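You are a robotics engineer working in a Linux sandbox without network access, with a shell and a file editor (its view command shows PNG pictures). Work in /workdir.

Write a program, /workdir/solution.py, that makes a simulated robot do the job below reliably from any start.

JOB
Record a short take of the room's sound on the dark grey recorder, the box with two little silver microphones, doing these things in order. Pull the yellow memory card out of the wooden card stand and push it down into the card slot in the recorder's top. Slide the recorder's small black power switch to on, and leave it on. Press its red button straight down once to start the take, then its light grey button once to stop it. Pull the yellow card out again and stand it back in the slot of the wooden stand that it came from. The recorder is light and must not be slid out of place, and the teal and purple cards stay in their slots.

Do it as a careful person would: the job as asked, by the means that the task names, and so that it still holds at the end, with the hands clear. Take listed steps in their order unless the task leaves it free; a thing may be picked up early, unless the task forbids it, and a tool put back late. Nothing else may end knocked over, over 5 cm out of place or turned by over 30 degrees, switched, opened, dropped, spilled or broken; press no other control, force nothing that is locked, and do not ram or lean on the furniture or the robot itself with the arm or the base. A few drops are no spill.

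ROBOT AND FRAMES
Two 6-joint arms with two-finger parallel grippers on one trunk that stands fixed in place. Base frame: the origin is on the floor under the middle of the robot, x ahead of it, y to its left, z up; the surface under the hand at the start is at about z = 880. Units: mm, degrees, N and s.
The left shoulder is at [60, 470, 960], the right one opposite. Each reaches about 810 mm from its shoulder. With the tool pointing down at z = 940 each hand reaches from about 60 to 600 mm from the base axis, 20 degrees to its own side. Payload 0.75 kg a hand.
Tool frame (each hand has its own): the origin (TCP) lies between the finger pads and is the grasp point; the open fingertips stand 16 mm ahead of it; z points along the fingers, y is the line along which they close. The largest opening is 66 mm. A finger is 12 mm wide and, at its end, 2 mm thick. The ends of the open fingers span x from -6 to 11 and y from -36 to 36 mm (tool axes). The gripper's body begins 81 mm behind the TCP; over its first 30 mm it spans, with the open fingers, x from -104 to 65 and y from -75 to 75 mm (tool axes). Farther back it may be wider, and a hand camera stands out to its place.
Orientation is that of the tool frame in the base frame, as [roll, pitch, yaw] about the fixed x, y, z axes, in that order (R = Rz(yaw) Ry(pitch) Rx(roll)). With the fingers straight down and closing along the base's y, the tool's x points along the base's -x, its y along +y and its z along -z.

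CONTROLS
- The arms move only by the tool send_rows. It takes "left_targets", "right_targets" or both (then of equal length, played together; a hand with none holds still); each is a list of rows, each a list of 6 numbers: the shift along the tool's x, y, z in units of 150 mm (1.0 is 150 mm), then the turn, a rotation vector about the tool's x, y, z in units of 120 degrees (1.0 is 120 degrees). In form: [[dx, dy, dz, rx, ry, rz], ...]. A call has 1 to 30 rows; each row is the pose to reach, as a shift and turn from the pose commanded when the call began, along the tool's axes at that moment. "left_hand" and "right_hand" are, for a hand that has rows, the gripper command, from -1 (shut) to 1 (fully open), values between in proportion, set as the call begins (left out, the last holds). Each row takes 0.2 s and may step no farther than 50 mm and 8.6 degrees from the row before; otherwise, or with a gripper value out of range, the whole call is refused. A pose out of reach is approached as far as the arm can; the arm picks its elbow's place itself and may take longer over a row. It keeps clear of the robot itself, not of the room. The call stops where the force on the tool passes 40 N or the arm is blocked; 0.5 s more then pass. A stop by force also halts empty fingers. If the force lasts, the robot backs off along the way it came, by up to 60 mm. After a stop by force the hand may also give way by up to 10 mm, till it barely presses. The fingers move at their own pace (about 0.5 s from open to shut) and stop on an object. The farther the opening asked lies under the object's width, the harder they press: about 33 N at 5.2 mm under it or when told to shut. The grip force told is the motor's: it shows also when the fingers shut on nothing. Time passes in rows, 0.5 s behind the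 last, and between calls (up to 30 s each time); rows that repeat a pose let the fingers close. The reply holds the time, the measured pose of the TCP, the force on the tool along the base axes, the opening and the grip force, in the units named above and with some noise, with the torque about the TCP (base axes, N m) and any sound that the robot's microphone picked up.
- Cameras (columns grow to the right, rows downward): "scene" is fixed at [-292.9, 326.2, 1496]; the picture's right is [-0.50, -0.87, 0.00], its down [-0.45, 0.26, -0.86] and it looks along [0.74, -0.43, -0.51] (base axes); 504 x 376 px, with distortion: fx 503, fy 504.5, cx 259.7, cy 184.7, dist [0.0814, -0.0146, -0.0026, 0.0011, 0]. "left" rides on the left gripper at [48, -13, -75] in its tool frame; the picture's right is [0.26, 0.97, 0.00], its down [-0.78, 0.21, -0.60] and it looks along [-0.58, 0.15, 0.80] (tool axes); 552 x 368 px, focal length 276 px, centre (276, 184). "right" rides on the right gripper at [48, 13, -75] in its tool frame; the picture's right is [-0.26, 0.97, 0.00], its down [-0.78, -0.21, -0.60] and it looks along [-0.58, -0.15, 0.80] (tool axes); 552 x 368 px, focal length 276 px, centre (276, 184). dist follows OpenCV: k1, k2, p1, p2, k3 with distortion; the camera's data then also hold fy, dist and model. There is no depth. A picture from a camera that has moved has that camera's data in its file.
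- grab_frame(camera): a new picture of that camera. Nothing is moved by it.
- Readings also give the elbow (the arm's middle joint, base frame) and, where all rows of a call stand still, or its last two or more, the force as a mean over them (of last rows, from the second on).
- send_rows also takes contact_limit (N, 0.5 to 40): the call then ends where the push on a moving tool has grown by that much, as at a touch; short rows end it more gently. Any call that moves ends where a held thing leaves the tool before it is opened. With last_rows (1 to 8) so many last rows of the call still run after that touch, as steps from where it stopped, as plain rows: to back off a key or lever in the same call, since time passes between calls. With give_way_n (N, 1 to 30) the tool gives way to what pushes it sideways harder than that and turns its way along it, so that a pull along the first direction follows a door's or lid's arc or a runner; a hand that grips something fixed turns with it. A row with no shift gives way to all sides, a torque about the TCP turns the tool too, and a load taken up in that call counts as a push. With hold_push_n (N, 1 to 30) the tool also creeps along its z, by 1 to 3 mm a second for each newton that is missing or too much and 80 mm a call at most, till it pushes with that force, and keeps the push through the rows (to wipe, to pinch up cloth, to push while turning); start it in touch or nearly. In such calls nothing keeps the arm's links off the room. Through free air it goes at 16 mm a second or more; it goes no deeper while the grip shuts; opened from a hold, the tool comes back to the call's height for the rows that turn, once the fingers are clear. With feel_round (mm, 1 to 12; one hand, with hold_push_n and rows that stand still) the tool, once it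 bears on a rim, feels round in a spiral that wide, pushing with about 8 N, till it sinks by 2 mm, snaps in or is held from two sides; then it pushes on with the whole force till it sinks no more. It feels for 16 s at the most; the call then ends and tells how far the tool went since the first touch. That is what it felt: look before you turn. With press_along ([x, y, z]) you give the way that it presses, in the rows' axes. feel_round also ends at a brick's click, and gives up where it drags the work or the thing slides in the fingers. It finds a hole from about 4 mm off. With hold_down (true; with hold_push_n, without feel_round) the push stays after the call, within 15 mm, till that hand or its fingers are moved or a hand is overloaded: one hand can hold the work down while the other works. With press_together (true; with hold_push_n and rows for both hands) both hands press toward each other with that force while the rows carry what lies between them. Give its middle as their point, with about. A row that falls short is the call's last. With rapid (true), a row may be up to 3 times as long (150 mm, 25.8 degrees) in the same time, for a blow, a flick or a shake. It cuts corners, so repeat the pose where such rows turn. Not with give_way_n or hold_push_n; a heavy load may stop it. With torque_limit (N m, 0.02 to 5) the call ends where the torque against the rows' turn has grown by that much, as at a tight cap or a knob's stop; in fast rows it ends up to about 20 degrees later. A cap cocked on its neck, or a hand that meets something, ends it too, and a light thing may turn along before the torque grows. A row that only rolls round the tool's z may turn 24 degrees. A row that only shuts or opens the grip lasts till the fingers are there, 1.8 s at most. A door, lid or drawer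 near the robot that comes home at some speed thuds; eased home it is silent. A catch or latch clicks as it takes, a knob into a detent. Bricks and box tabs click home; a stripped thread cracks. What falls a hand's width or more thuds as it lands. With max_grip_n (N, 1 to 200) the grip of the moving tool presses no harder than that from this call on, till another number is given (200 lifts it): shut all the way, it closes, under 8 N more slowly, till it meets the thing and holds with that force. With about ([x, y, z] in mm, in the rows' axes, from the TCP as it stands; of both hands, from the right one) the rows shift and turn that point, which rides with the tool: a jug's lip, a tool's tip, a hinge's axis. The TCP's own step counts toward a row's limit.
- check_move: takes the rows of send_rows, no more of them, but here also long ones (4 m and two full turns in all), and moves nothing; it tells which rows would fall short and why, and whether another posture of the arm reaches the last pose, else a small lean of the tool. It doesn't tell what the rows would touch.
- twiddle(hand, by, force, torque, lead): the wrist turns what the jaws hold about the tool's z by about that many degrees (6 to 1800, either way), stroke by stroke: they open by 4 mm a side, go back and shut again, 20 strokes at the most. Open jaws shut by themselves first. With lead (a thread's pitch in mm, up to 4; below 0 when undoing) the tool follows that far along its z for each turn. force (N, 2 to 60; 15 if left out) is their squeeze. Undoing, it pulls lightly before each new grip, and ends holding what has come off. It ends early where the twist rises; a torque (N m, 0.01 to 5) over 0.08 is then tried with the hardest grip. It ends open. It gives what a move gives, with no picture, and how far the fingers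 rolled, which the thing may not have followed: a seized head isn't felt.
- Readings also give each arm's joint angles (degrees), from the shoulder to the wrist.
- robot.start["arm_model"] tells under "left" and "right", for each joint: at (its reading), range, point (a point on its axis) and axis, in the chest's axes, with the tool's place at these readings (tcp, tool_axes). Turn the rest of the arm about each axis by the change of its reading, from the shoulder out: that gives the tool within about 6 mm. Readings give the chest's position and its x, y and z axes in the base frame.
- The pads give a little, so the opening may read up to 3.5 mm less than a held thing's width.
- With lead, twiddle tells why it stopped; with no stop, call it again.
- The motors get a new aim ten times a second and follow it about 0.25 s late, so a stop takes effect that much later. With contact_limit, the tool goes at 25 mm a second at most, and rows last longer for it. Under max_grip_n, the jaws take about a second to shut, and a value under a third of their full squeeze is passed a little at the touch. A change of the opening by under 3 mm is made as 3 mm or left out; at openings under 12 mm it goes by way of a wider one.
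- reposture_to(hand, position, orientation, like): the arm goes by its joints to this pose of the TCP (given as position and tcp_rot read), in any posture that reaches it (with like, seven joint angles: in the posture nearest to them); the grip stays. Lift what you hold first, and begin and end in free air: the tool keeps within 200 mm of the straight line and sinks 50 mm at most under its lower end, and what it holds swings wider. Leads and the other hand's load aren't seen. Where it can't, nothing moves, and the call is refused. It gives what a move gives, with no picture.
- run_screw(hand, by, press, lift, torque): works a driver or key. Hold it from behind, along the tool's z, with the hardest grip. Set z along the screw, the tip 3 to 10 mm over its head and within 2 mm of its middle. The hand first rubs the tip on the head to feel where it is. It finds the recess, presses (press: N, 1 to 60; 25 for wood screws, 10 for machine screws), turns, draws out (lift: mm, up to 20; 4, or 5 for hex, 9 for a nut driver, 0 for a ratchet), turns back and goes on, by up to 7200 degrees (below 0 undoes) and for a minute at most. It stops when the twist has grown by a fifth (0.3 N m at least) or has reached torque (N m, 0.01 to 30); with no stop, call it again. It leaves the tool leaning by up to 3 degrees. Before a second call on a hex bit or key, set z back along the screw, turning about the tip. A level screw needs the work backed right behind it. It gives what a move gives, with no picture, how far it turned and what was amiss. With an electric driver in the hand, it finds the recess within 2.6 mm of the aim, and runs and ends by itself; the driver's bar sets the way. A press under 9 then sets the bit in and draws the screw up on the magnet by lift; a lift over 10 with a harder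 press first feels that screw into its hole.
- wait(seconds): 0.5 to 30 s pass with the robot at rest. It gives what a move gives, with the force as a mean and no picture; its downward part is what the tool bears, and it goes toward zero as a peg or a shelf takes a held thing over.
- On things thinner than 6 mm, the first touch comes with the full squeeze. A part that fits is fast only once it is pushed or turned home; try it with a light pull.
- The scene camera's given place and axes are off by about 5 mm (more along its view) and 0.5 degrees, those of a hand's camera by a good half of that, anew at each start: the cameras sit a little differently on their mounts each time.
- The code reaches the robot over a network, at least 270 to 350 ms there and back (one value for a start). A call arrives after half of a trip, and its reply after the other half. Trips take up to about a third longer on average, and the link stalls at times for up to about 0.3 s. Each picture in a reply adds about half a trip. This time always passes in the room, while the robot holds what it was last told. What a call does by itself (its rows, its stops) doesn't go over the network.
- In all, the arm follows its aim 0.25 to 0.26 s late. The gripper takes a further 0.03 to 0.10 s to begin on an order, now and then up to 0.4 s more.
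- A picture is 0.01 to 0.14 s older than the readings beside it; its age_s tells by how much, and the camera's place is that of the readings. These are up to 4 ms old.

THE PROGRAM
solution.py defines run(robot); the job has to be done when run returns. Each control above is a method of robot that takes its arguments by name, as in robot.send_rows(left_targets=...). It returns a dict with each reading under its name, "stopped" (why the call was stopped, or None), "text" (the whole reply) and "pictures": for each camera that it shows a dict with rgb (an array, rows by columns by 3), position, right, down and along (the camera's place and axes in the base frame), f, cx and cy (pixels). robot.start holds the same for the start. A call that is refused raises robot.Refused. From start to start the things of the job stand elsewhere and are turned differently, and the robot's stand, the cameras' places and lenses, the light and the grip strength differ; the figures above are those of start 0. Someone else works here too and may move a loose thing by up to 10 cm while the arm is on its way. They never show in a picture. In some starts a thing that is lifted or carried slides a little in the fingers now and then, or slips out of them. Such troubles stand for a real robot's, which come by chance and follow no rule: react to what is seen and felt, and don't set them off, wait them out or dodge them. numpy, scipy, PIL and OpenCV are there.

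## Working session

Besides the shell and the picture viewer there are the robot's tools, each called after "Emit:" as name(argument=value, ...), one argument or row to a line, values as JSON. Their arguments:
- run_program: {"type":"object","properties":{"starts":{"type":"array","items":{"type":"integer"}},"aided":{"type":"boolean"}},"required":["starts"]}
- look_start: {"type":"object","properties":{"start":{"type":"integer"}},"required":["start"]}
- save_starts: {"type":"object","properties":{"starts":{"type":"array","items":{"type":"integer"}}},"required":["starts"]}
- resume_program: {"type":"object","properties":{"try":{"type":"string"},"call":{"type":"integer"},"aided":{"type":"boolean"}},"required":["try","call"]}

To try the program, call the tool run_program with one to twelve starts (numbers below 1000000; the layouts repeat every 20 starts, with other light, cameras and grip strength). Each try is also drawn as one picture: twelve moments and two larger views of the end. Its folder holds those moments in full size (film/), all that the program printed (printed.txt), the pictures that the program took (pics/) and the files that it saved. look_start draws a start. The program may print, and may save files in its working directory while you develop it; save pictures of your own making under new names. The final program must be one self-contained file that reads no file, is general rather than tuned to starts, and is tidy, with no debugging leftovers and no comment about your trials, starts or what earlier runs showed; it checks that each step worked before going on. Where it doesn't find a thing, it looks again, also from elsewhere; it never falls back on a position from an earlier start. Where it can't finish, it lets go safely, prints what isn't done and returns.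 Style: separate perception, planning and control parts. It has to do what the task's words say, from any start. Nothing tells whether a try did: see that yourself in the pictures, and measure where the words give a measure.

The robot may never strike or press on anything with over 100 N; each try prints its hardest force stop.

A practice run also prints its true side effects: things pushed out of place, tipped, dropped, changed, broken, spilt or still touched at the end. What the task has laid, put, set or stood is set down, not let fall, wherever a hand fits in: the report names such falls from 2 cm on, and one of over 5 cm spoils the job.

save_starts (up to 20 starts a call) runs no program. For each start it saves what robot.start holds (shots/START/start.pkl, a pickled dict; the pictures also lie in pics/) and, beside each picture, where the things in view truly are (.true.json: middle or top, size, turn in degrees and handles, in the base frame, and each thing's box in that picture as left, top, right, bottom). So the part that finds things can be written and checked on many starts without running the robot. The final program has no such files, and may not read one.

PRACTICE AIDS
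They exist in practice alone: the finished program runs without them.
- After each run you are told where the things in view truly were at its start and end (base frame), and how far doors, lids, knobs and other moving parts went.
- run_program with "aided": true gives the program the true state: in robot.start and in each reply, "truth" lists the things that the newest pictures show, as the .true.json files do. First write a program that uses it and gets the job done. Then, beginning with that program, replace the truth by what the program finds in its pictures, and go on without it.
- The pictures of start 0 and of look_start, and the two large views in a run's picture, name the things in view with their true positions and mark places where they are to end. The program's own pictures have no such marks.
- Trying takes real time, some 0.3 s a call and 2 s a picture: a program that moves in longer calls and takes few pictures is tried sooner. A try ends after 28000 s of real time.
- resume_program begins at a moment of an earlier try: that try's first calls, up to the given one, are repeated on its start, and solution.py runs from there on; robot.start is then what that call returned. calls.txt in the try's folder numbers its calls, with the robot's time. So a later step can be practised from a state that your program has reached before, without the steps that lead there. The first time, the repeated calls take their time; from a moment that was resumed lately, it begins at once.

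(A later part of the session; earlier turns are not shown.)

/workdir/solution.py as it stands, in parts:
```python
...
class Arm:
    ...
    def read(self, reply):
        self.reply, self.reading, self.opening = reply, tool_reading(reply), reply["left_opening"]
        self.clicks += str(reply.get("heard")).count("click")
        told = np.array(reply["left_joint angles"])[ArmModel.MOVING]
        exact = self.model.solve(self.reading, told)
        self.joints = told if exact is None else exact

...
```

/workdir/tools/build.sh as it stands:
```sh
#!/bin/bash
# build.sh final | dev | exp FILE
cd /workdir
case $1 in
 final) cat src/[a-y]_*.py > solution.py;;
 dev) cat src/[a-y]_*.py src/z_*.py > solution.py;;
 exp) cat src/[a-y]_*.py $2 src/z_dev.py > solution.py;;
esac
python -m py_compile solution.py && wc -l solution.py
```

```bash
cd /workdir && cat src/h_job.py
```

```text
# ---------------------------------------------------------------------------- the job

class Job:
    """The steps of the job. Each checks its own result and may be run again after a setback."""

    TRIES = 8
    PINCH, PINCH_LEEWAY = np.array([0.0, 2.0, 8.0]), np.array([1.6, 2.5, 3.5])
    CARD_OPENING, BUTTON_LEAN = 23.0, 12.0
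    PLAIN_PLACES = np.array([(-45.0, 45.0, 42.0), (-12.0, 20.0, 30.0), (40.0, 45.0, 42.0)])
    SLOT_SEARCH = [(-0.2, 0.0), (-0.4, 0.2), (-0.2, 1.0), (-1.0, 0.0), (-0.2, -1.0), (0.7, 0.0)]

    # Shoulder angles of a press, and of its sequels if no click comes. They gather speed so that the finger doesn't waver.
    STROKES = [(-0.3, -0.9, -1.9), (-0.25, -0.8), (-0.2, -0.6)]

    def __init__(self, robot):
        self.hand = Hand(robot)
        self.arm, self.tracker = self.hand.arm, self.hand.tracker
        self.stand_place, self.stand_slot, self.idle_display, self.misses = None, None, None, 0

    def steps(self):
        return [("finding the recorder and the yellow card", self.survey),
                ("putting the yellow card into the recorder", self.load_card),
                ("switching the recorder on", lambda: self.attempt(RECORDER, self.switch_on)),
                ("starting the take", lambda: self.attempt(RECORDER, self.press, RED_BUTTON, True)),
                ("stopping the take", lambda: self.attempt(RECORDER, self.press, GREY_BUTTON, False)),
                ("standing the yellow card back in its slot", self.return_card)]

    def attempt(self, thing, step, *arguments):
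        """Runs a step at a thing; after a setback the hand rises, finds the thing anew and tries again."""
        self.misses = 0
        for tries in range(1, self.TRIES + 1):
            try:
                if tries > 1:
                    self.check_grip()
                    self.hand.rise()
                    self.tracker.doubt(thing)
                    self.hand.find(thing)
                return step(*arguments)
            except Setback as setback:
                if tries == self.TRIES:
                    raise
                print(f"Trying again: {setback}.")

    # ---- finding things

    def survey(self):
        self.hand.overview(RECORDER, STAND)
        self.attempt(RECORDER, self.hand.find, RECORDER)
        self.stand_slot = self.attempt(STAND, self.yellow_slot)
        self.stand_place = self.tracker.state[STAND.own]

    def yellow_slot(self):
        picture, view = self.hand.find(STAND)
        shares = [yellow_share(picture, view, slot) for slot in STAND_SLOTS]
        if max(shares) < 0.3:
            raise Setback("no yellow card shows in the stand")
        return STAND_SLOTS[int(np.argmax(shares))]

    # ---- the card

    def load_card(self):
        self.attempt(STAND, self.pull_card, STAND, self.stand_slot)
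        self.attempt(RECORDER, self.push_card, RECORDER, RECORDER_SLOT)

    def return_card(self):
        self.attempt(RECORDER, self.pull_card, RECORDER, RECORDER_SLOT)
        self.attempt(STAND, self.push_card, STAND, self.stand_slot)

    def card_lean(self):
        """One lean that serves both slots, since the card keeps its angle in the fingers."""
        places = ((STAND, self.stand_slot), (RECORDER, RECORDER_SLOT))
        return max(self.hand.lean_for(self.tracker.pose(thing), slot + UP * 35, 25.0) for thing, slot in places)

    def check_grip(self, trouble=Failure):
        if self.hand.card is not None and self.arm.opening < 0.3:
            self.hand.card = None
            raise trouble("the card has slipped out of the fingers")

    def pull_card(self, thing, slot):
        hand, lean = self.hand, self.card_lean()
        if hand.card is not None:
            return
        hand.go(thing, slot + [0, 2, 48], lean, tilts=LEAST_TILTS, opening=FULL_OPENING)
        hand.look(thing)
        hand.go(thing, slot + [0, 2, 28], lean, opening=self.CARD_OPENING)
        hand.look(thing)
        hand.lower(thing, slot + self.PINCH + UP * 6)
        hand.look(thing, widely=False)
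        if np.any(np.abs(hand.settle(thing, slot + self.PINCH) - slot - self.PINCH) > self.PINCH_LEEWAY + 0.3 * self.misses):
            self.misses += 1
            raise Setback("the fingers didn't get round the card")
        standing = self.tracker.pose(thing) @ frame(np.eye(3), slot - UP * SLOT_DEPTH)
        card = HeldCard(np.linalg.inv(self.tracker.true_pose(self.arm.reading)) @ standing)
        self.arm.grip(0.0, rows=4)
        if not 0.3 < self.arm.opening < CARD_SIZE[0] + 1.5:
            self.arm.grip(self.CARD_OPENING)
            raise Setback("the fingers didn't shut on the card")
        hand.card = card
        hand.lift(22.0, step=4.0)
        self.tracker.doubt(thing)
        self.check_grip(Setback)
        self.tracker.empty_slot[thing] = slot
        hand.rise()

    def measure_card(self):
        """Holds the card over a plain place by the stand, and sees how it sits in the fingers."""
        hand = self.hand
        for place in self.PLAIN_PLACES:
            lean = np.clip(hand.card.lean, hand.lean_for(self.tracker.pose(STAND), place + UP * 20, 10.0), MOST_LEAN)
            hand.go(STAND, place, lean, hand.card.foot, tilts=LEAST_TILTS)
            self.tracker.refine(STAND, hand.picture(), widely=False)
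            self.check_grip()
            if hand.card.measure(hand.frame_data, self.tracker.mount):
                return
        raise Setback("the card doesn't show clearly between the fingers")

    def push_card(self, thing, slot):
        hand = self.hand
        if hand.card is not None:
            self.measure_card()
            self.insert_card(thing, slot)
        hand.go(thing, slot + [-25, 0, 55], 25.0, tilts=SLANTING_TILTS, opening=FULL_OPENING)
        if yellow_share(*hand.look(thing), slot) < 0.3:
            raise Setback(f"the yellow card doesn't show in the {thing.name}'s slot")

    def line_up(self, thing, slot):
        """Steers the card's foot down to the slot's mouth; a pass that drifts off is begun anew."""
        hand, foot = self.hand, self.hand.card.foot
        lean = np.clip(hand.card.lean, hand.lean_for(self.tracker.pose(thing), slot + UP * 25, 5.0), MOST_LEAN)
        hand.go(thing, slot + [-8, 28, 44], lean, foot, tilts=LEAST_TILTS)
        hand.look(thing)
        for leeway in (0.7, 0.8, 0.9, np.inf):
            hand.go(thing, slot + UP * 32, lean, foot, tilts=LEAST_TILTS)
            hand.look(thing)
            hand.go(thing, slot + UP * 18, lean, foot, step=5.0)
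            hand.look(thing)
            hand.lower(thing, slot + UP * 7, foot)
            hand.look(thing, widely=False)
            if np.abs(hand.lower(thing, slot + UP * 2.2, foot, give=7.0)[0] - slot)[:2].max() < leeway:
                return

    def insert_card(self, thing, slot):
        hand, foot = self.hand, self.hand.card.foot
        aim = slot + [*self.SLOT_SEARCH[self.misses % len(self.SLOT_SEARCH)], 0.0]
        self.line_up(thing, aim)
        depth = -hand.lower(thing, aim - UP * 4, foot, give=5.0)[0][2]
        if depth > 2.0:
            depth = -hand.lower(thing, aim - UP * (SLOT_DEPTH - 2), foot, give=9.0)[0][2]
        if depth < SLOT_DEPTH / 2:
            self.misses += 1
            raise Setback(f"the card doesn't slip into the {thing.name}'s slot")
        hand.settle(thing, aim - UP * (SLOT_DEPTH + 8), foot, give=4.5)
        hand.card = None
        self.arm.grip(self.CARD_OPENING)
        hand.lift(35.0)
        self.tracker.doubt(thing)
        self.tracker.empty_slot[thing] = None

    # ---- the recorder's controls

    def switch_is_on(self):
        travel = switch_travel(*self.hand.look(RECORDER))
        return travel is not None and travel > SWITCH_TRAVEL - (0.5 if self.misses < 2 else 1.2)

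    def switch_on(self):
        """Pinches the switch with the fingers centred just beyond on: the front finger slides it there."""
        hand, on = self.hand, SWITCH_OFF + [SWITCH_TRAVEL + 2.2, 0.0, 0.0]
        lean = hand.lean_for(self.tracker.pose(RECORDER), on + UP * 45, 15.0)
        hand.go(RECORDER, on + UP * 35, lean, tilts=LEAST_TILTS, opening=FULL_OPENING)
        if self.switch_is_on():
            return
        hand.go(RECORDER, on + [0, 2, 12], lean, FINGERTIP_CORNER, step=5.0, opening=46.0)
        hand.look(RECORDER)
        if hand.settle(RECORDER, on + [0, 2, -4.5], FINGERTIP_CORNER)[2] > SWITCH_OFF[2] - 2:
            raise Setback("the fingers are blocked above the switch")
        for opening in (30.0, 20.0, 13.0, 8.0):
            self.arm.grip(opening, rows=4, force=8)
        self.arm.grip(20.0, force=8)
        hand.lift(35.0)
        self.tracker.doubt(RECORDER)
        if not self.switch_is_on():
            self.misses += 1
            raise Setback("the switch hasn't gone all the way to on")

    def read_display(self):
        self.hand.go(RECORDER, [-12, 15, 55], self.BUTTON_LEAN, tilts=ROOMY_TILTS, opening=FULL_OPENING)
        sight = self.hand.look(RECORDER)
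        if not display_is_lit(*sight):
            raise Setback("the display is dark")
        return display_image(*sight)

    def is_recording(self):
        image = self.read_display()
        if self.idle_display is None:
            self.idle_display = image
        return likeness(image, self.idle_display) < 0.55

    def press(self, button, to_record):
        """Presses a button once with the shut fingers, unless the display shows that it has been done."""
        hand, lean = self.hand, self.BUTTON_LEAN
        if self.is_recording() == to_record:
            return
        hand.go(RECORDER, button + UP * 28, lean, FINGERTIP_CORNER, ROOMY_TILTS, opening=0.0)
        hand.go(RECORDER, button + UP * 13, lean, FINGERTIP_CORNER, ROOMY_TILTS, step=6.0)
        hand.look(RECORDER, widely=False)
        hand.lower(RECORDER, button + UP * 3, FINGERTIP_CORNER)
        clicks = self.arm.clicks
        for stroke in self.STROKES:
            self.arm.nod(*stroke)
            if self.arm.clicks > clicks:
                break
        self.arm.nod(4.0, 7.5)
        if self.arm.clicks > clicks + 1:
            print("The button bounced and clicked more than once.")
        if self.is_recording() != to_record:
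            raise Setback("the display doesn't show that the button was pressed")

    # ---- ending

    def set_card_down(self):
        """Lowers the card where the stand was seen, till it meets the stand or else the table."""
        hand, slot, foot = self.hand, self.stand_slot, self.hand.card.foot
        hand.rise()
        self.tracker.place(STAND, self.stand_place)
        lean = np.clip(hand.card.lean, hand.lean_for(self.tracker.pose(STAND), slot + UP * 25, 5.0), MOST_LEAN)
        hand.go(STAND, slot + UP * 55, lean, foot, tilts=LEAST_TILTS)
        hand.go(STAND, slot + UP * 20, lean, foot, step=5.0)
        hand.settle(STAND, slot - UP * (STAND_SIZE[2] + 8), foot, give=5.0)
        hand.card = None

    def withdraw(self):
        """Leaves the hand empty and clear."""
        if self.hand.card is not None:
            self.set_card_down()
        if self.arm.opening < self.CARD_OPENING:
            self.arm.grip(self.CARD_OPENING)
        self.hand.go_home()


def run(robot):
    job = Job(robot)
    steps = job.steps()
    try:
        while steps:
            steps[0][1]()
            steps.pop(0)
        print("The take is recorded and the yellow card is back in the stand.")
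    except (Failure, robot.Refused) as failure:
        print(f"Stopped because {failure}. Not done: {'; '.join(name for name, _ in steps)}.")
    try:
        job.withdraw()
    except (Failure, robot.Refused) as failure:
        print(f"The hand couldn't withdraw: {failure}.")
```

```bash
cd /workdir && python - <<'E'
p='src/h_job.py'
s=open(p).read()
s=s.replace("""    # Shoulder angles of a press, and of its sequels if no click comes. They gather speed so that the finger doesn't waver.
    STROKES = [(-0.3, -0.9, -1.9), (-0.25, -0.8), (-0.2, -0.6)]""","""    # Shoulder angles of a press, and of its sequels if no click comes; an even, brisk pace keeps the finger from wavering.
    STROKES = [(-0.3, -0.9, -1.5, -2.1), (-0.25, -0.8), (-0.2, -0.6)]""")
open(p,'w').write(s)
E
tools/build.sh final && cp solution.py tools/final_v4.py && diff tools/final_v3.py tools/final_v4.py; cat tools/verify.py
```

```text
1240 solution.py
999,1000c999,1000
<     # Shoulder angles of a press, and of its sequels if no click comes. They gather speed so that the finger doesn't waver.
<     STROKES = [(-0.3, -0.9, -1.9), (-0.25, -0.8), (-0.2, -0.6)]
---
>     # Shoulder angles of a press, and of its sequels if no click comes; an even, brisk pace keeps the finger from wavering.
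>     STROKES = [(-0.3, -0.9, -1.5, -2.1), (-0.25, -0.8), (-0.2, -0.6)]
1061c1061
<     def check_grip(self):
---
>     def check_grip(self, trouble=Failure):
1064c1064
<             raise Failure("the card has slipped out of the fingers")
---
>             raise trouble("the card has slipped out of the fingers")
1088c1088
<         self.check_grip()
---
>         self.check_grip(Setback)
# verify.py RUNGLOB : display reads, card in recorder, stand at end (final builds)
import sys,glob,json,cv2,numpy as np
rows=[]
for d in sorted(glob.glob('runs/'+sys.argv[1]+'*')):
    fs=sorted(glob.glob(d+'/pics/*_left.png'));J=[json.load(open(f[:-4]+'.json')) for f in fs]
    A=[]
    for f,j in zip(fs,J):
        im=cv2.imread(f).astype(float)+5;b,g,r=cv2.split(cv2.GaussianBlur(im,(0,0),1))
        m=((r/b>1.9)&(r>g)&(r/g<1.6)&(r>90)).astype(np.uint8)
        n,l,st,c=cv2.connectedComponentsWithStats(cv2.morphologyEx(m,cv2.MORPH_CLOSE,np.ones((9,9))))
        k=1+st[1:,4].argmax() if n>1 else 0
        A.append((st[k,4] if k else 0,c[k]))
    I=[i for i,j in enumerate(J) if i>10 and j['along'][1]>0.3 and A[i][0]>1500]
    z=max(J[i]['position'][2] for i in I[:2]);I=[i for i in I if abs(J[i]['position'][2]-z)<12]
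    I=[i for i in I if np.linalg.norm(np.subtract(J[i]['position'],J[I[0]]['position']))<20][:4]
    t=[cv2.resize(cv2.rotate(cv2.imread(fs[i])[:300,130:400],cv2.ROTATE_90_CLOCKWISE),(160,144),interpolation=cv2.INTER_AREA) for i in I]
    while len(t)<4:t.append(np.zeros((144,160,3),np.uint8))
    t.append(cv2.resize(cv2.imread(fs[-1])[:300,110:440],(160,144),interpolation=cv2.INTER_AREA))
    e=cv2.imread(sorted(glob.glob(d+'/film/*'))[-1]);t.append(cv2.resize(e,(192,144),interpolation=cv2.INTER_AREA))
    r=np.hstack(t);r=(255*(r/255.)**.8).astype(np.uint8);cv2.putText(r,d[-4:],(2,14),0,.5,(0,255,255),2);rows.append(r)
cv2.imwrite('pics/a.png',np.vstack(rows))
```

```bash
cd /workdir && cat src/a_head.py src/f_arm.py src/g_hand.py
```

```text
"""Record a short take on the field recorder, with the left arm and its hand camera.

Units are mm and degrees. Each thing has a frame of its own: the origin in the middle of its top,
x towards its back, y to its left, z up.
"""
import collections
import itertools

import cv2
import numpy as np
from scipy.ndimage import gaussian_filter1d, map_coordinates, maximum_filter
from scipy.spatial.transform import Rotation

# ---------------------------------------------------------------------------- the things' shapes

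TABLE_Z = 880.0
WORK_AREA, WORK_RADIUS = (400.0, 150.0), 400.0
RECORDER_HEIGHT = 38.0
RECORDER_SLOT = np.array([25.0, -55.0, 0.0])
DISPLAY, DISPLAY_SIZE = np.array([20.0, 25.0, 0.0]), (28.0, 94.0)
RED_BUTTON = np.array([-28.0, 55.0, 3.0])
GREY_BUTTON = np.array([-28.0, 10.0, 3.0])
BUTTON_SIZE = (18.0, 26.0)
SWITCH_OFF = np.array([-34.0, -60.0, 9.0])
SWITCH_TRAVEL = 12.0
STAND_SIZE = (45.0, 135.0, 18.0)
STAND_SLOTS = [np.array([0.0, y, 0.0]) for y in (45.0, 0.0, -45.0)]
SLOT_SIZE = (4.0, 26.0)
SLOT_DEPTH = 12.0
CARD_SIZE = np.array([2.0, 24.0, 32.0])

FULL_OPENING = 66.0
FINGERTIP_Z = 16.0
FINGERTIP_X = (-1.86, 7.93)
FINGERTIP = np.array([3.0, 0.0, FINGERTIP_Z])
FINGERTIP_CORNER = np.array([-1.5, 0.0, FINGERTIP_Z])
UP = np.array([0.0, 0.0, 1.0])


class Failure(Exception):
    """A step can't be finished."""


class Setback(Failure):
    """A step went wrong in a way that another try may mend."""


# ---------------------------------------------------------------------------- geometry

def turn(vector):
    """The rotation matrix of a rotation vector."""
    return Rotation.from_rotvec(np.asarray(vector, float), degrees=True).as_matrix()


def turn_vector(rotation):
    return Rotation.from_matrix(rotation).as_rotvec(degrees=True)


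def frame(rotation, position):
    pose = np.eye(4)
    pose[:3, :3], pose[:3, 3] = rotation, position
    return pose


def upright_frame(place):
    """The pose of something that stands at place = (x, y, z, yaw)."""
    return frame(turn(UP * place[3]), place[:3])


def apply(pose, points):
    return np.asarray(points, float) @ pose[:3, :3].T + pose[:3, 3]


def nearest_rotation(columns):
    u, _, vt = np.linalg.svd(np.transpose(columns))
    return u @ vt


def unit(vectors):
    return vectors / np.linalg.norm(vectors, axis=-1, keepdims=True)


def grid(centre, first, second, size, cell):
    """Points that cover a rectangle spanned by two axes."""
    along_first, along_second = (np.arange(-length / 2, length / 2 + cell / 2, cell) for length in size)
    return centre + along_first[:, None, None] * np.eye(3)[first] + along_second[None, :, None] * np.eye(3)[second]


def tool_reading(reply):
    rotation = Rotation.from_euler("xyz", reply["left_tcp_rot"], degrees=True).as_matrix()
    return frame(rotation, reply["left_position"])


# ---------------------------------------------------------------------------- control

class Arm:
    """Drives the left arm so that its readings, not its commands, arrive.

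    A joint only follows once its aim leads it by the friction's worth (`PLAY`) beyond the sag
    under its load (`offset`). The aim is kept in joint angles, and both are added to it.
    """

    PLAY = np.array([0.12, 1.05, 0.3, 0.08, 0.1, 0.08])
    MOST_STOPS = 4

    def __init__(self, robot):
        self.robot, self.model, self.clicks, self.stops = robot, ArmModel(robot.start), 0, 0
        self.read(robot.start)
        self.aim, self.offset, self.waist_direction = self.joints.copy(), np.zeros(6), 1

    def read(self, reply):
        self.reply, self.reading, self.opening = reply, tool_reading(reply), reply["left_opening"]
        self.clicks += str(reply.get("heard")).count("click")
        told = np.array(reply["left_joint angles"])[ArmModel.MOVING]
        exact = self.model.solve(self.reading, told)
        self.joints = told if exact is None else exact

    def send(self, aims, opening=None, force=200):
        """Plays a list of joint aims; the fingers go to an opening, if one is given, with at most that force."""
        options = {} if opening is None else {"left_hand": 2 * opening / FULL_OPENING - 1, "max_grip_n": force}
        for first in range(0, len(aims), 30):
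            back = np.linalg.inv(self.model.forward(self.aim)[0])
            steps = [back @ self.model.forward(aim)[0] for aim in aims[first:first + 30]]
            rows = [[*(step[:3, 3] / 150.0), *(turn_vector(step[:3, :3]) / 120.0)] for step in steps]
            self.read(self.robot.send_rows(left_targets=np.array(rows).tolist(), **options))
            self.aim = np.array(aims[first:first + 30][-1])
            if self.reply["stopped"]:
                self.aim, self.stops = self.joints + self.offset, self.stops + 1
                raise (Setback if self.stops < self.MOST_STOPS else Failure)(f"the arm was {self.reply['stopped']}")

    def learn_offset(self, before, direction):
        moved = np.abs(self.joints - before) > 0.15
        sliding = moved & (np.abs(direction) > 0.9)
        slack = self.aim - self.joints - self.offset
        explained = np.where(sliding, np.sign(direction) * self.PLAY, np.clip(slack, -1.2 * self.PLAY, 1.2 * self.PLAY))
        self.offset += np.clip(slack - explained, -1.0, 1.0)

    def move(self, reading, step=20.0, opening=None):
        """Goes straight through free air till the tool reads about so."""
        before = self.joints
        path = joint_path(self.model, before, straight_path(self.reading, reading, step))
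        if path is None:
            raise Setback("a pose is out of the arm's reach")
        direction, aims = np.clip((self.aim - before - self.offset) / self.PLAY, -1, 1), []
        for joints, following in zip([before, *path], path):
            direction = np.clip(direction + (following - joints) / 0.04, -1, 1)
            if not aims:
                aims.append(joints + self.offset + 0.9 * direction * self.PLAY)
            aims.append(following + self.offset + direction * self.PLAY)
        self.send(aims + aims[-1:] * (3 if path[-1][ELBOW] < 55.0 else 0), opening)
        self.learn_offset(before, direction)
        self.waist_direction = 1 if direction[WAIST] > 0 else -1

    def shift(self, shift, rows=1):
        """Shifts the aim a little without turning it."""
        change = np.linalg.solve(self.model.forward(self.joints)[1], [*shift, 0, 0, 0])
        self.send([self.aim + change * (row + 1) / rows for row in range(rows)])

    def steer(self, error, drop):
        """One step down that also works against a level error.

        The outward part is kept so small that shoulder and elbow don't reverse. The waist sticks
        and jumps, so it is left alone while it is near enough.
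        """
        lever = self.model.forward(self.joints)[1][:3, WAIST]
        sideways = unit(lever)
        outward = np.cross(sideways, UP)
        swing = np.clip(0.7 * error @ sideways, -0.9, 0.9) * (abs(error @ sideways) > 0.5)
        if swing * self.waist_direction < 0:
            self.waist_direction *= -1
            swing += self.waist_direction * 1.5 * self.PLAY[WAIST] * np.linalg.norm(lever)
        self.shift(swing * sideways + np.clip(0.5 * error @ outward, -0.7, 0.7) * outward - drop * UP)

    def nod(self, *angles):
        """Raises or lowers the tool by the shoulder alone, an angle a row: it goes straight and drags nothing along."""
        upward = np.eye(6)[SHOULDER] * np.sign(self.model.forward(self.joints)[1][2, SHOULDER])
        self.send([self.aim + upward * angle for angle in angles])

    def grip(self, opening, rows=3, force=200):
        self.send([self.aim] * rows, opening, force)


class Hand:
    """Moves the hand by sight, relative to the recorder and the stand."""

    # Viewpoints as (fingertip in the thing's frame, tilts): open fingers frame the thing, shut ones stand beside it.
    OPEN_VIEWS = {RECORDER: ([-10.0, 0.0, 70.0], ROOMY_TILTS), STAND: ([-25.0, 15.0, 60.0], SLANTING_TILTS)}
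    SHUT_VIEWS = {RECORDER: ([-80.0, 40.0, 70.0], ROOMY_TILTS), STAND: ([-50.0, 55.0, 60.0], ROOMY_TILTS)}
    DETOURS = [(0, 0), (-20, 70), (-30, -70), (-70, 0)]
    LOOKOUTS = np.r_[WORK_AREA, TABLE_Z] + [(-80, 100, 110), (-50, -20, 110), (-20, -130, 110)]
    LEAST_SCORE, SURE_SCORE = 0.28, 0.65
    SAFE_HEIGHT, NEAREST_VIEW, DROP = 40.0, 190.0, 1.2

    def __init__(self, robot):
        self.robot, self.arm, self.tracker = robot, Arm(robot), Tracker(robot.start)
        self.home, self.card, self.frame_data = self.arm.reading[:3, 3], None, robot.start["pictures"]["left"]
        self.tracker.take(self.frame_data, self.arm.reading, self.arm.opening)

    # ---- looking

    def picture(self):
        self.frame_data = self.robot.grab_frame(camera="left")["pictures"]["left"]
        picture = self.tracker.take(self.frame_data, self.arm.reading, self.arm.opening)
        if self.card is not None:
            picture.hide(self.tracker.mount, apply(self.card.pose, card_corners()))
        return picture

    def look(self, thing, widely=True):
        """Returns a new picture that shows a thing, and the camera's pose in its frame."""
        picture = self.picture()
        if not self.tracker.refine(thing, picture, widely):
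            raise Setback(f"the {thing.name} isn't where it was")
        return picture, self.tracker.view(thing, picture)

    def both_sights(self):
        """New pictures of the scene camera and the hand camera, each with its pose."""
        scene, hand = Picture(self.robot.grab_frame(camera="scene")["pictures"]["scene"]), self.picture()
        return (scene, scene.pose), (hand, self.tracker.camera_pose(hand))

    def overview(self, *things, thorough=False):
        """Takes rough places from both cameras: here and at home, and in case of doubt from the lookouts too."""
        def spots():
            return [self.tracker.spot(thing, zip(*sights), WORK_AREA, WORK_RADIUS) for thing in things]

        sights = [self.both_sights()]
        self.go_home()
        sights.append(self.both_sights())
        if thorough or min(score for score, _ in spots()) < self.SURE_SCORE:
            for lookout in self.LOOKOUTS:
                self.go_over(np.eye(4), lookout, MOST_LEAN, tilts=SLANTING_TILTS)
                sights.append(self.both_sights())
        for thing, (score, place) in zip(things, spots()):
            if score > self.LEAST_SCORE:
                self.tracker.place(thing, place)

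    def view(self, thing, anchor, detour):
        """Goes to where the hand camera has a good view of a thing that stands at a pose."""
        point, tilts = (self.OPEN_VIEWS if self.card is None else self.SHUT_VIEWS)[thing]
        viewpoint = frame(anchor[:3, :3], apply(anchor, point) + [*detour, 0.0])
        viewpoint[0, 3] = max(viewpoint[0, 3], self.NEAREST_VIEW)
        self.go_over(viewpoint, np.zeros(3), 25.0, tilts=tilts, opening=FULL_OPENING if self.card is None else None)

    def seek(self, thing, detours):
        """Looks for a thing from around its supposed place; returns what look does, or None."""
        supposed = self.tracker.pose(thing)
        for detour in detours:
            anchor = supposed
            for _ in range(3):
                try:
                    self.view(thing, anchor, detour)
                except Setback:
                    break
                picture = self.picture()
                if not any(detour) and thing in self.tracker.fixed and self.tracker.refine(thing, picture):
                    return picture, self.tracker.view(thing, picture)
                if not self.tracker.search(thing, picture, supposed[:3, 3]):
                    break
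                anchor, detour = self.tracker.pose(thing), (0, 0)
        return None

    def find(self, thing):
        """Seeks a thing; failing that, takes an overview and seeks it from more sides."""
        sight = self.seek(thing, self.DETOURS[:1])
        if sight is None:
            self.overview(thing, thorough=True)
            sight = self.seek(thing, self.DETOURS)
        if sight is None:
            raise Setback(f"the {thing.name} can't be found")
        return sight

    # ---- moving

    def where(self, thing, tool_point=FINGERTIP):
        return apply(np.linalg.inv(self.tracker.pose(thing)) @ self.tracker.true_pose(self.arm.reading), tool_point)

    def lean_for(self, anchor, point, least):
        def reading_at(lean):
            return self.tracker.reading_for(anchor @ hand_over(point, lean))

        return least_lean(self.arm.model, self.arm.joints, reading_at, least)

    def go_over(self, anchor, point, lean, tool_point=FINGERTIP, tilts=SLIGHT_TILTS, **options):
        """Goes to a point of a frame, with the first tilt that suits the arm."""
        poses = [anchor @ hand_over(np.asarray(point, float), lean, tool_point, tilt) for tilt in tilts]
        self.arm.move(easiest(self.arm.model, self.arm.joints, map(self.tracker.reading_for, poses)), **options)

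    def go(self, thing, *arguments, **options):
        self.go_over(self.tracker.pose(thing), *arguments, **options)

    def steer(self, thing, point, tool_point=FINGERTIP, drop=0.0):
        self.arm.steer(self.tracker.pose(thing)[:3, :3] @ (point - self.where(thing, tool_point)), drop)

    def lower(self, thing, point, tool_point=FINGERTIP, give=14.0):
        """Steps straight down to a point, or till the aim has gone `give` beyond something in the way.

        Returns where the tool's point has got to, and how far the aim is beyond it.
        """
        here, lead = self.where(thing, tool_point), 0.0
        while here[2] > point[2] + self.DROP / 2 and lead <= give:
            self.steer(thing, point, tool_point, self.DROP)
            height, here = here[2], self.where(thing, tool_point)
            lead = max(0.0, lead + self.DROP - (height - here[2]))
        return here, lead

    def settle(self, thing, point, tool_point=FINGERTIP, give=14.0):
        """Like lower, but then takes the aim back so that the hand neither presses nor sinks any farther."""
        lead = self.lower(thing, point, tool_point, give)[1]
        self.arm.shift(UP * (lead + 1.5))
        return self.where(thing, tool_point)

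    @property
    def tip(self):
        return FINGERTIP if self.card is None else self.card.foot

    def lift(self, height, step=6.0):
        """Moves the tip straight up, tilting the hand about it only if the arm is too short otherwise."""
        tip, rotation = apply(self.arm.reading, self.tip) + UP * height, self.arm.reading[:3, :3]
        rotations = [turn([0, -tilt, 0]) @ rotation for tilt in LEAST_TILTS]
        self.arm.move(easiest(self.arm.model, self.arm.joints, [frame(r, tip - r @ self.tip) for r in rotations], 30.0), step)

    def rise(self):
        """Goes straight up till the fingers and the card are above everything on the table."""
        for height in (self.SAFE_HEIGHT / 3, self.SAFE_HEIGHT):
            missing = height - self.where(RECORDER, self.tip)[2]
            if missing > 6.0:
                self.lift(missing)

    def go_home(self):
        """Goes to where the hand began, turned as for work."""
        self.rise()
        self.go_over(np.eye(4), self.home, 10.0, np.zeros(3), LEAST_TILTS)
```

Emit:
run_program(
  starts=[4000,4001,4003,4005,4006,4007,4008,4009,4010,4012,4013,4017],
)

```text
start 4000: the program ran to its end; ended at 262 s after 217 calls; force stops 0; side effects: none; picture: runs/046_start4000/film.png
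truly, at the start (base frame, mm): memory card middle [424.0, 95.0, 902.0], turned -90.0 degrees; recorder's card slot top [469.0, 175.0, 906.0], turned -90.0 degrees; recorder power switch middle [410.0, 170.0, 923.0], slid to 0.0 (shut 0.0, open 12.0); recorder's red button middle [416.0, 285.0, 920.0], slid to -0.0 (shut 0.0, open 2.0); recorder's grey button middle [416.0, 240.0, 920.0], slid to -0.0 (shut 0.0, open 2.0); card stand's left slot top [424.0, 95.0, 886.0], turned -90.0 degrees; aux channel fader middle [315.0, -458.0, 939.0], slid to -0.0 (shut 0.0, open 56.0); effects channel fader middle [317.0, -489.0, 939.0], slid to -0.0 (shut 0.0, open 56.0); computer channel fader middle [314.0, -427.0, 939.0], slid to -0.0 (shut 0.0, open 56.0); keys channel fader middle [313.0, -396.0, 939.0], slid to -0.0 (shut 0.0, open 56.0); main fader middle [319.0, -550.0, 939.0], slid to -0.0 (shut 0.0, open 56.0); aux pan knob middle [408.0, -454.0, 951.0], turned to 135.0 degrees (shut 0.0, open 270.0); effects pan knob middle [410.0, -485.0, 951.0], turned to 135.0 degrees (shut 0.0, open 270.0); guitar channel fader middle [311.0, -365.0, 939.0], slid to -0.0 (shut 0.0, open 56.0); computer pan knob middle [407.0, -423.0, 951.0], turned to 135.0 degrees (shut 0.0, open 270.0); keys pan knob middle [406.0, -392.0, 951.0], turned to 135.0 degrees (shut 0.0, open 270.0)
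truly, at the end (base frame, mm): memory card middle [423.0, 95.0, 902.0], turned -88.0 degrees; recorder's card slot top [471.0, 175.0, 906.0], turned -90.0 degrees; recorder power switch middle [424.0, 170.0, 923.0], slid to 12.0 (shut 0.0, open 12.0); recorder's red button middle [417.0, 285.0, 920.0], slid to -0.0 (shut 0.0, open 2.0); recorder's grey button middle [417.0, 240.0, 920.0], slid to -0.0 (shut 0.0, open 2.0); card stand's left slot top [423.0, 95.0, 886.0], turned -90.0 degrees; aux channel fader middle [315.0, -458.0, 939.0], slid to -0.0 (shut 0.0, open 56.0); effects channel fader middle [317.0, -489.0, 939.0], slid to -0.0 (shut 0.0, open 56.0); computer channel fader middle [314.0, -427.0, 939.0], slid to -0.0 (shut 0.0, open 56.0); keys channel fader middle [313.0, -396.0, 939.0], slid to -0.0 (shut 0.0, open 56.0); main fader middle [319.0, -550.0, 939.0], slid to -0.0 (shut 0.0, open 56.0); aux pan knob middle [408.0, -454.0, 951.0], turned to 135.0 degrees (shut 0.0, open 270.0); effects pan knob middle [410.0, -485.0, 951.0], turned to 135.0 degrees (shut 0.0, open 270.0); guitar channel fader middle [311.0, -365.0, 939.0], slid to -0.0 (shut 0.0, open 56.0); computer pan knob middle [407.0, -423.0, 951.0], turned to 135.0 degrees (shut 0.0, open 270.0); keys pan knob middle [406.0, -392.0, 951.0], turned to 135.0 degrees (shut 0.0, open 270.0)
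truly, parts that move: recorder power switch slides from 0 (shut) to 12 (open) mm: 0 at the start, 0 to 12 on the way, 12 at the end; recorder's red button slides from 0 (shut) to 2 (open) mm: -0 at the start, -0 to 2 on the way, -0 at the end; recorder's grey button slides from 0 (shut) to 2 (open) mm: -0 at the start, -0 to 2 on the way, -0 at the end; aux channel fader slides from 0 (shut) to 56 (open) mm: -0 at the start, -0 to -0 on the way, -0 at the end; effects channel fader slides from 0 (shut) to 56 (open) mm: -0 at the start, -0 to -0 on the way, -0 at the end; computer channel fader slides from 0 (shut) to 56 (open) mm: -0 at the start, -0 to -0 on the way, -0 at the end; keys channel fader slides from 0 (shut) to 56 (open) mm: -0 at the start, -0 to -0 on the way, -0 at the end; main fader slides from 0 (shut) to 56 (open) mm: -0 at the start, -0 to -0 on the way, -0 at the end
The take is recorded and the yellow card is back in the stand.

start 4001: the program ran to its end; ended at 302 s after 262 calls; force stops 0; side effects: none; picture: runs/046_start4001/film.png
truly, at the start (base frame, mm): memory card middle [443.0, 45.0, 902.0], turned -90.0 degrees; recorder's card slot top [488.0, 125.0, 906.0], turned -90.0 degrees; recorder power switch middle [429.0, 120.0, 923.0], slid to 0.0 (shut 0.0, open 12.0); recorder's red button middle [435.0, 235.0, 920.0], slid to -0.0 (shut 0.0, open 2.0); recorder's grey button middle [435.0, 190.0, 920.0], slid to -0.0 (shut 0.0, open 2.0); card stand's left slot top [443.0, 45.0, 886.0], turned -90.0 degrees; lid middle [430.0, -744.0, 1058.0], turned -68.0 degrees; effects pan knob middle [410.0, -535.0, 951.0], turned to 135.0 degrees (shut 0.0, open 270.0); effects send knob middle [440.0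, -534.0, 957.0], turned to 135.0 degrees (shut 0.0, open 270.0); phones knob middle [466.0, -596.0, 960.0], turned to 60.0 degrees (shut 0.0, open 270.0); effects bass knob middle [471.0, -532.0, 961.0], turned to 135.0 degrees (shut 0.0, open 270.0); aux pan knob middle [408.0, -504.0, 951.0], turned to 135.0 degrees (shut 0.0, open 270.0); aux send knob middle [439.0, -503.0, 957.0], turned to 135.0 degrees (shut 0.0, open 270.0); phantom power switch middle [504.0, -566.0, 964.0], slid to -0.0 (shut 0.0, open 12.0); mixer power switch middle [506.0, -598.0, 964.0], slid to -0.0 (shut 0.0, open 12.0); effects treble knob middle [502.0, -531.0, 966.0], turned to 135.0 degrees (shut 0.0, open 270.0)
truly, at the end (base frame, mm): memory card middle [442.0, 44.0, 902.0], turned -87.0 degrees; recorder's card slot top [488.0, 125.0, 906.0], turned -90.0 degrees; recorder power switch middle [442.0, 120.0, 923.0], slid to 12.0 (shut 0.0, open 12.0); recorder's red button middle [435.0, 235.0, 920.0], slid to -0.0 (shut 0.0, open 2.0); recorder's grey button middle [435.0, 190.0, 920.0], slid to -0.0 (shut 0.0, open 2.0); card stand's left slot top [442.0, 44.0, 886.0], turned -89.0 degrees; lid middle [430.0, -744.0, 1058.0], turned -68.0 degrees; effects pan knob middle [410.0, -535.0, 951.0], turned to 135.0 degrees (shut 0.0, open 270.0); effects send knob middle [440.0, -534.0, 957.0], turned to 135.0 degrees (shut 0.0, open 270.0); phones knob middle [466.0, -596.0, 960.0], turned to 60.0 degrees (shut 0.0, open 270.0); effects bass knob middle [471.0, -532.0, 961.0], turned to 135.0 degrees (shut 0.0, open 270.0); aux pan knob middle [408.0, -504.0, 951.0], turned to 135.0 degrees (shut 0.0, open 270.0); aux send knob middle [439.0, -503.0, 957.0], turned to 135.0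 degrees (shut 0.0, open 270.0); phantom power switch middle [504.0, -566.0, 964.0], slid to -0.0 (shut 0.0, open 12.0); mixer power switch middle [506.0, -598.0, 964.0], slid to -0.0 (shut 0.0, open 12.0); effects treble knob middle [502.0, -531.0, 966.0], turned to 135.0 degrees (shut 0.0, open 270.0)
truly, parts that move: recorder power switch slides from 0 (shut) to 12 (open) mm: 0 at the start, 0 to 12 on the way, 12 at the end; recorder's red button slides from 0 (shut) to 2 (open) mm: -0 at the start, -0 to 2 on the way, -0 at the end; recorder's grey button slides from 0 (shut) to 2 (open) mm: -0 at the start, -0 to 2 on the way, -0 at the end; effects pan knob turns from 0 (shut) to 270 (open) degrees: 135 at the start, 135 to 135 on the way, 135 at the end; effects send knob turns from 0 (shut) to 270 (open) degrees: 135 at the start, 135 to 135 on the way, 135 at the end; phones knob turns from 0 (shut) to 270 (open) degrees: 60 at the start, 60 to 60 on the way, 60 at the end; effects bass knob turns from 0 (shut) to 270 (open) degrees: 135 at the start, 135 to 135 on the way, 135 at the end; aux pan knob turns from 0 (shut) to 270 (open) degrees: 135 at the start, 135 to 135 on the way, 135 at the end
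Trying again: the card doesn't slip into the card stand's slot.
The take is recorded and the yellow card is back in the stand.

start 4003: the program ran to its end; ended at 263 s after 214 calls; force stops 0; side effects: none; picture: runs/046_start4003/film.png
truly, at the start (base frame, mm): memory card middle [435.0, 45.0, 902.0], turned -90.0 degrees; recorder's card slot top [480.0, 125.0, 906.0], turned -90.0 degrees; recorder power switch middle [421.0, 120.0, 923.0], slid to 0.0 (shut 0.0, open 12.0); recorder's red button middle [427.0, 235.0, 920.0], slid to -0.0 (shut 0.0, open 2.0); recorder's grey button middle [427.0, 190.0, 920.0], slid to -0.0 (shut 0.0, open 2.0); card stand's left slot top [435.0, 45.0, 886.0], turned -90.0 degrees; lid middle [380.0, -744.0, 1058.0], turned -68.0 degrees; guitar lead middle [520.0, -459.0, 1152.0]; phones knob middle [416.0, -596.0, 960.0], turned to 60.0 degrees (shut 0.0, open 270.0); effects send knob middle [390.0, -534.0, 957.0], turned to 135.0 degrees (shut 0.0, open 270.0); effects bass knob middle [421.0, -532.0, 961.0], turned to 135.0 degrees (shut 0.0, open 270.0); mixer power switch middle [456.0, -598.0, 964.0], slid to -0.0 (shut 0.0, open 12.0); phantom power switch middle [454.0, -566.0, 964.0], slid to -0.0 (shut 0.0, open 12.0); effects treble knob middle [452.0, -531.0, 966.0], turned to 135.0 degrees (shut 0.0, open 270.0); effects pan knob middle [360.0, -535.0, 951.0], turned to 135.0 degrees (shut 0.0, open 270.0); aux send knob middle [389.0, -503.0, 957.0], turned to 135.0 degrees (shut 0.0, open 270.0)
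truly, at the end (base frame, mm): memory card middle [433.0, 45.0, 902.0], turned -90.0 degrees; recorder's card slot top [480.0, 125.0, 906.0], turned -90.0 degrees; recorder power switch middle [433.0, 120.0, 923.0], slid to 12.0 (shut 0.0, open 12.0); recorder's red button middle [427.0, 235.0, 920.0], slid to -0.0 (shut 0.0, open 2.0); recorder's grey button middle [427.0, 190.0, 920.0], slid to -0.0 (shut 0.0, open 2.0); card stand's left slot top [434.0, 45.0, 886.0], turned -90.0 degrees; lid middle [380.0, -744.0, 1058.0], turned -68.0 degrees; guitar lead middle [520.0, -459.0, 1152.0]; phones knob middle [416.0, -596.0, 960.0], turned to 60.0 degrees (shut 0.0, open 270.0); effects send knob middle [390.0, -534.0, 957.0], turned to 135.0 degrees (shut 0.0, open 270.0); effects bass knob middle [421.0, -532.0, 961.0], turned to 135.0 degrees (shut 0.0, open 270.0); mixer power switch middle [456.0, -598.0, 964.0], slid to -0.0 (shut 0.0, open 12.0); phantom power switch middle [454.0, -566.0, 964.0], slid to -0.0 (shut 0.0, open 12.0); effects treble knob middle [452.0, -531.0, 966.0], turned to 135.0 degrees (shut 0.0, open 270.0); effects pan knob middle [360.0, -535.0, 951.0], turned to 135.0 degrees (shut 0.0, open 270.0); aux send knob middle [389.0, -503.0, 957.0], turned to 135.0 degrees (shut 0.0, open 270.0)
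truly, parts that move: recorder power switch slides from 0 (shut) to 12 (open) mm: 0 at the start, 0 to 12 on the way, 12 at the end; recorder's red button slides from 0 (shut) to 2 (open) mm: -0 at the start, -0 to 2 on the way, -0 at the end; recorder's grey button slides from 0 (shut) to 2 (open) mm: -0 at the start, -0 to 2 on the way, -0 at the end; phones knob turns from 0 (shut) to 270 (open) degrees: 60 at the start, 60 to 60 on the way, 60 at the end; effects send knob turns from 0 (shut) to 270 (open) degrees: 135 at the start, 135 to 135 on the way, 135 at the end; effects bass knob turns from 0 (shut) to 270 (open) degrees: 135 at the start, 135 to 135 on the way, 135 at the end; mixer power switch slides from 0 (shut) to 12 (open) mm: -0 at the start, -0 to -0 on the way, -0 at the end; phantom power switch slides from 0 (shut) to 12 (open) mm: -0 at the start, -0 to -0 on the way, -0 at the end
The take is recorded and the yellow card is back in the stand.

start 4005: the program ran to its end; ended at 297 s after 248 calls; force stops 0; side effects: none; picture: runs/046_start4005/film.png
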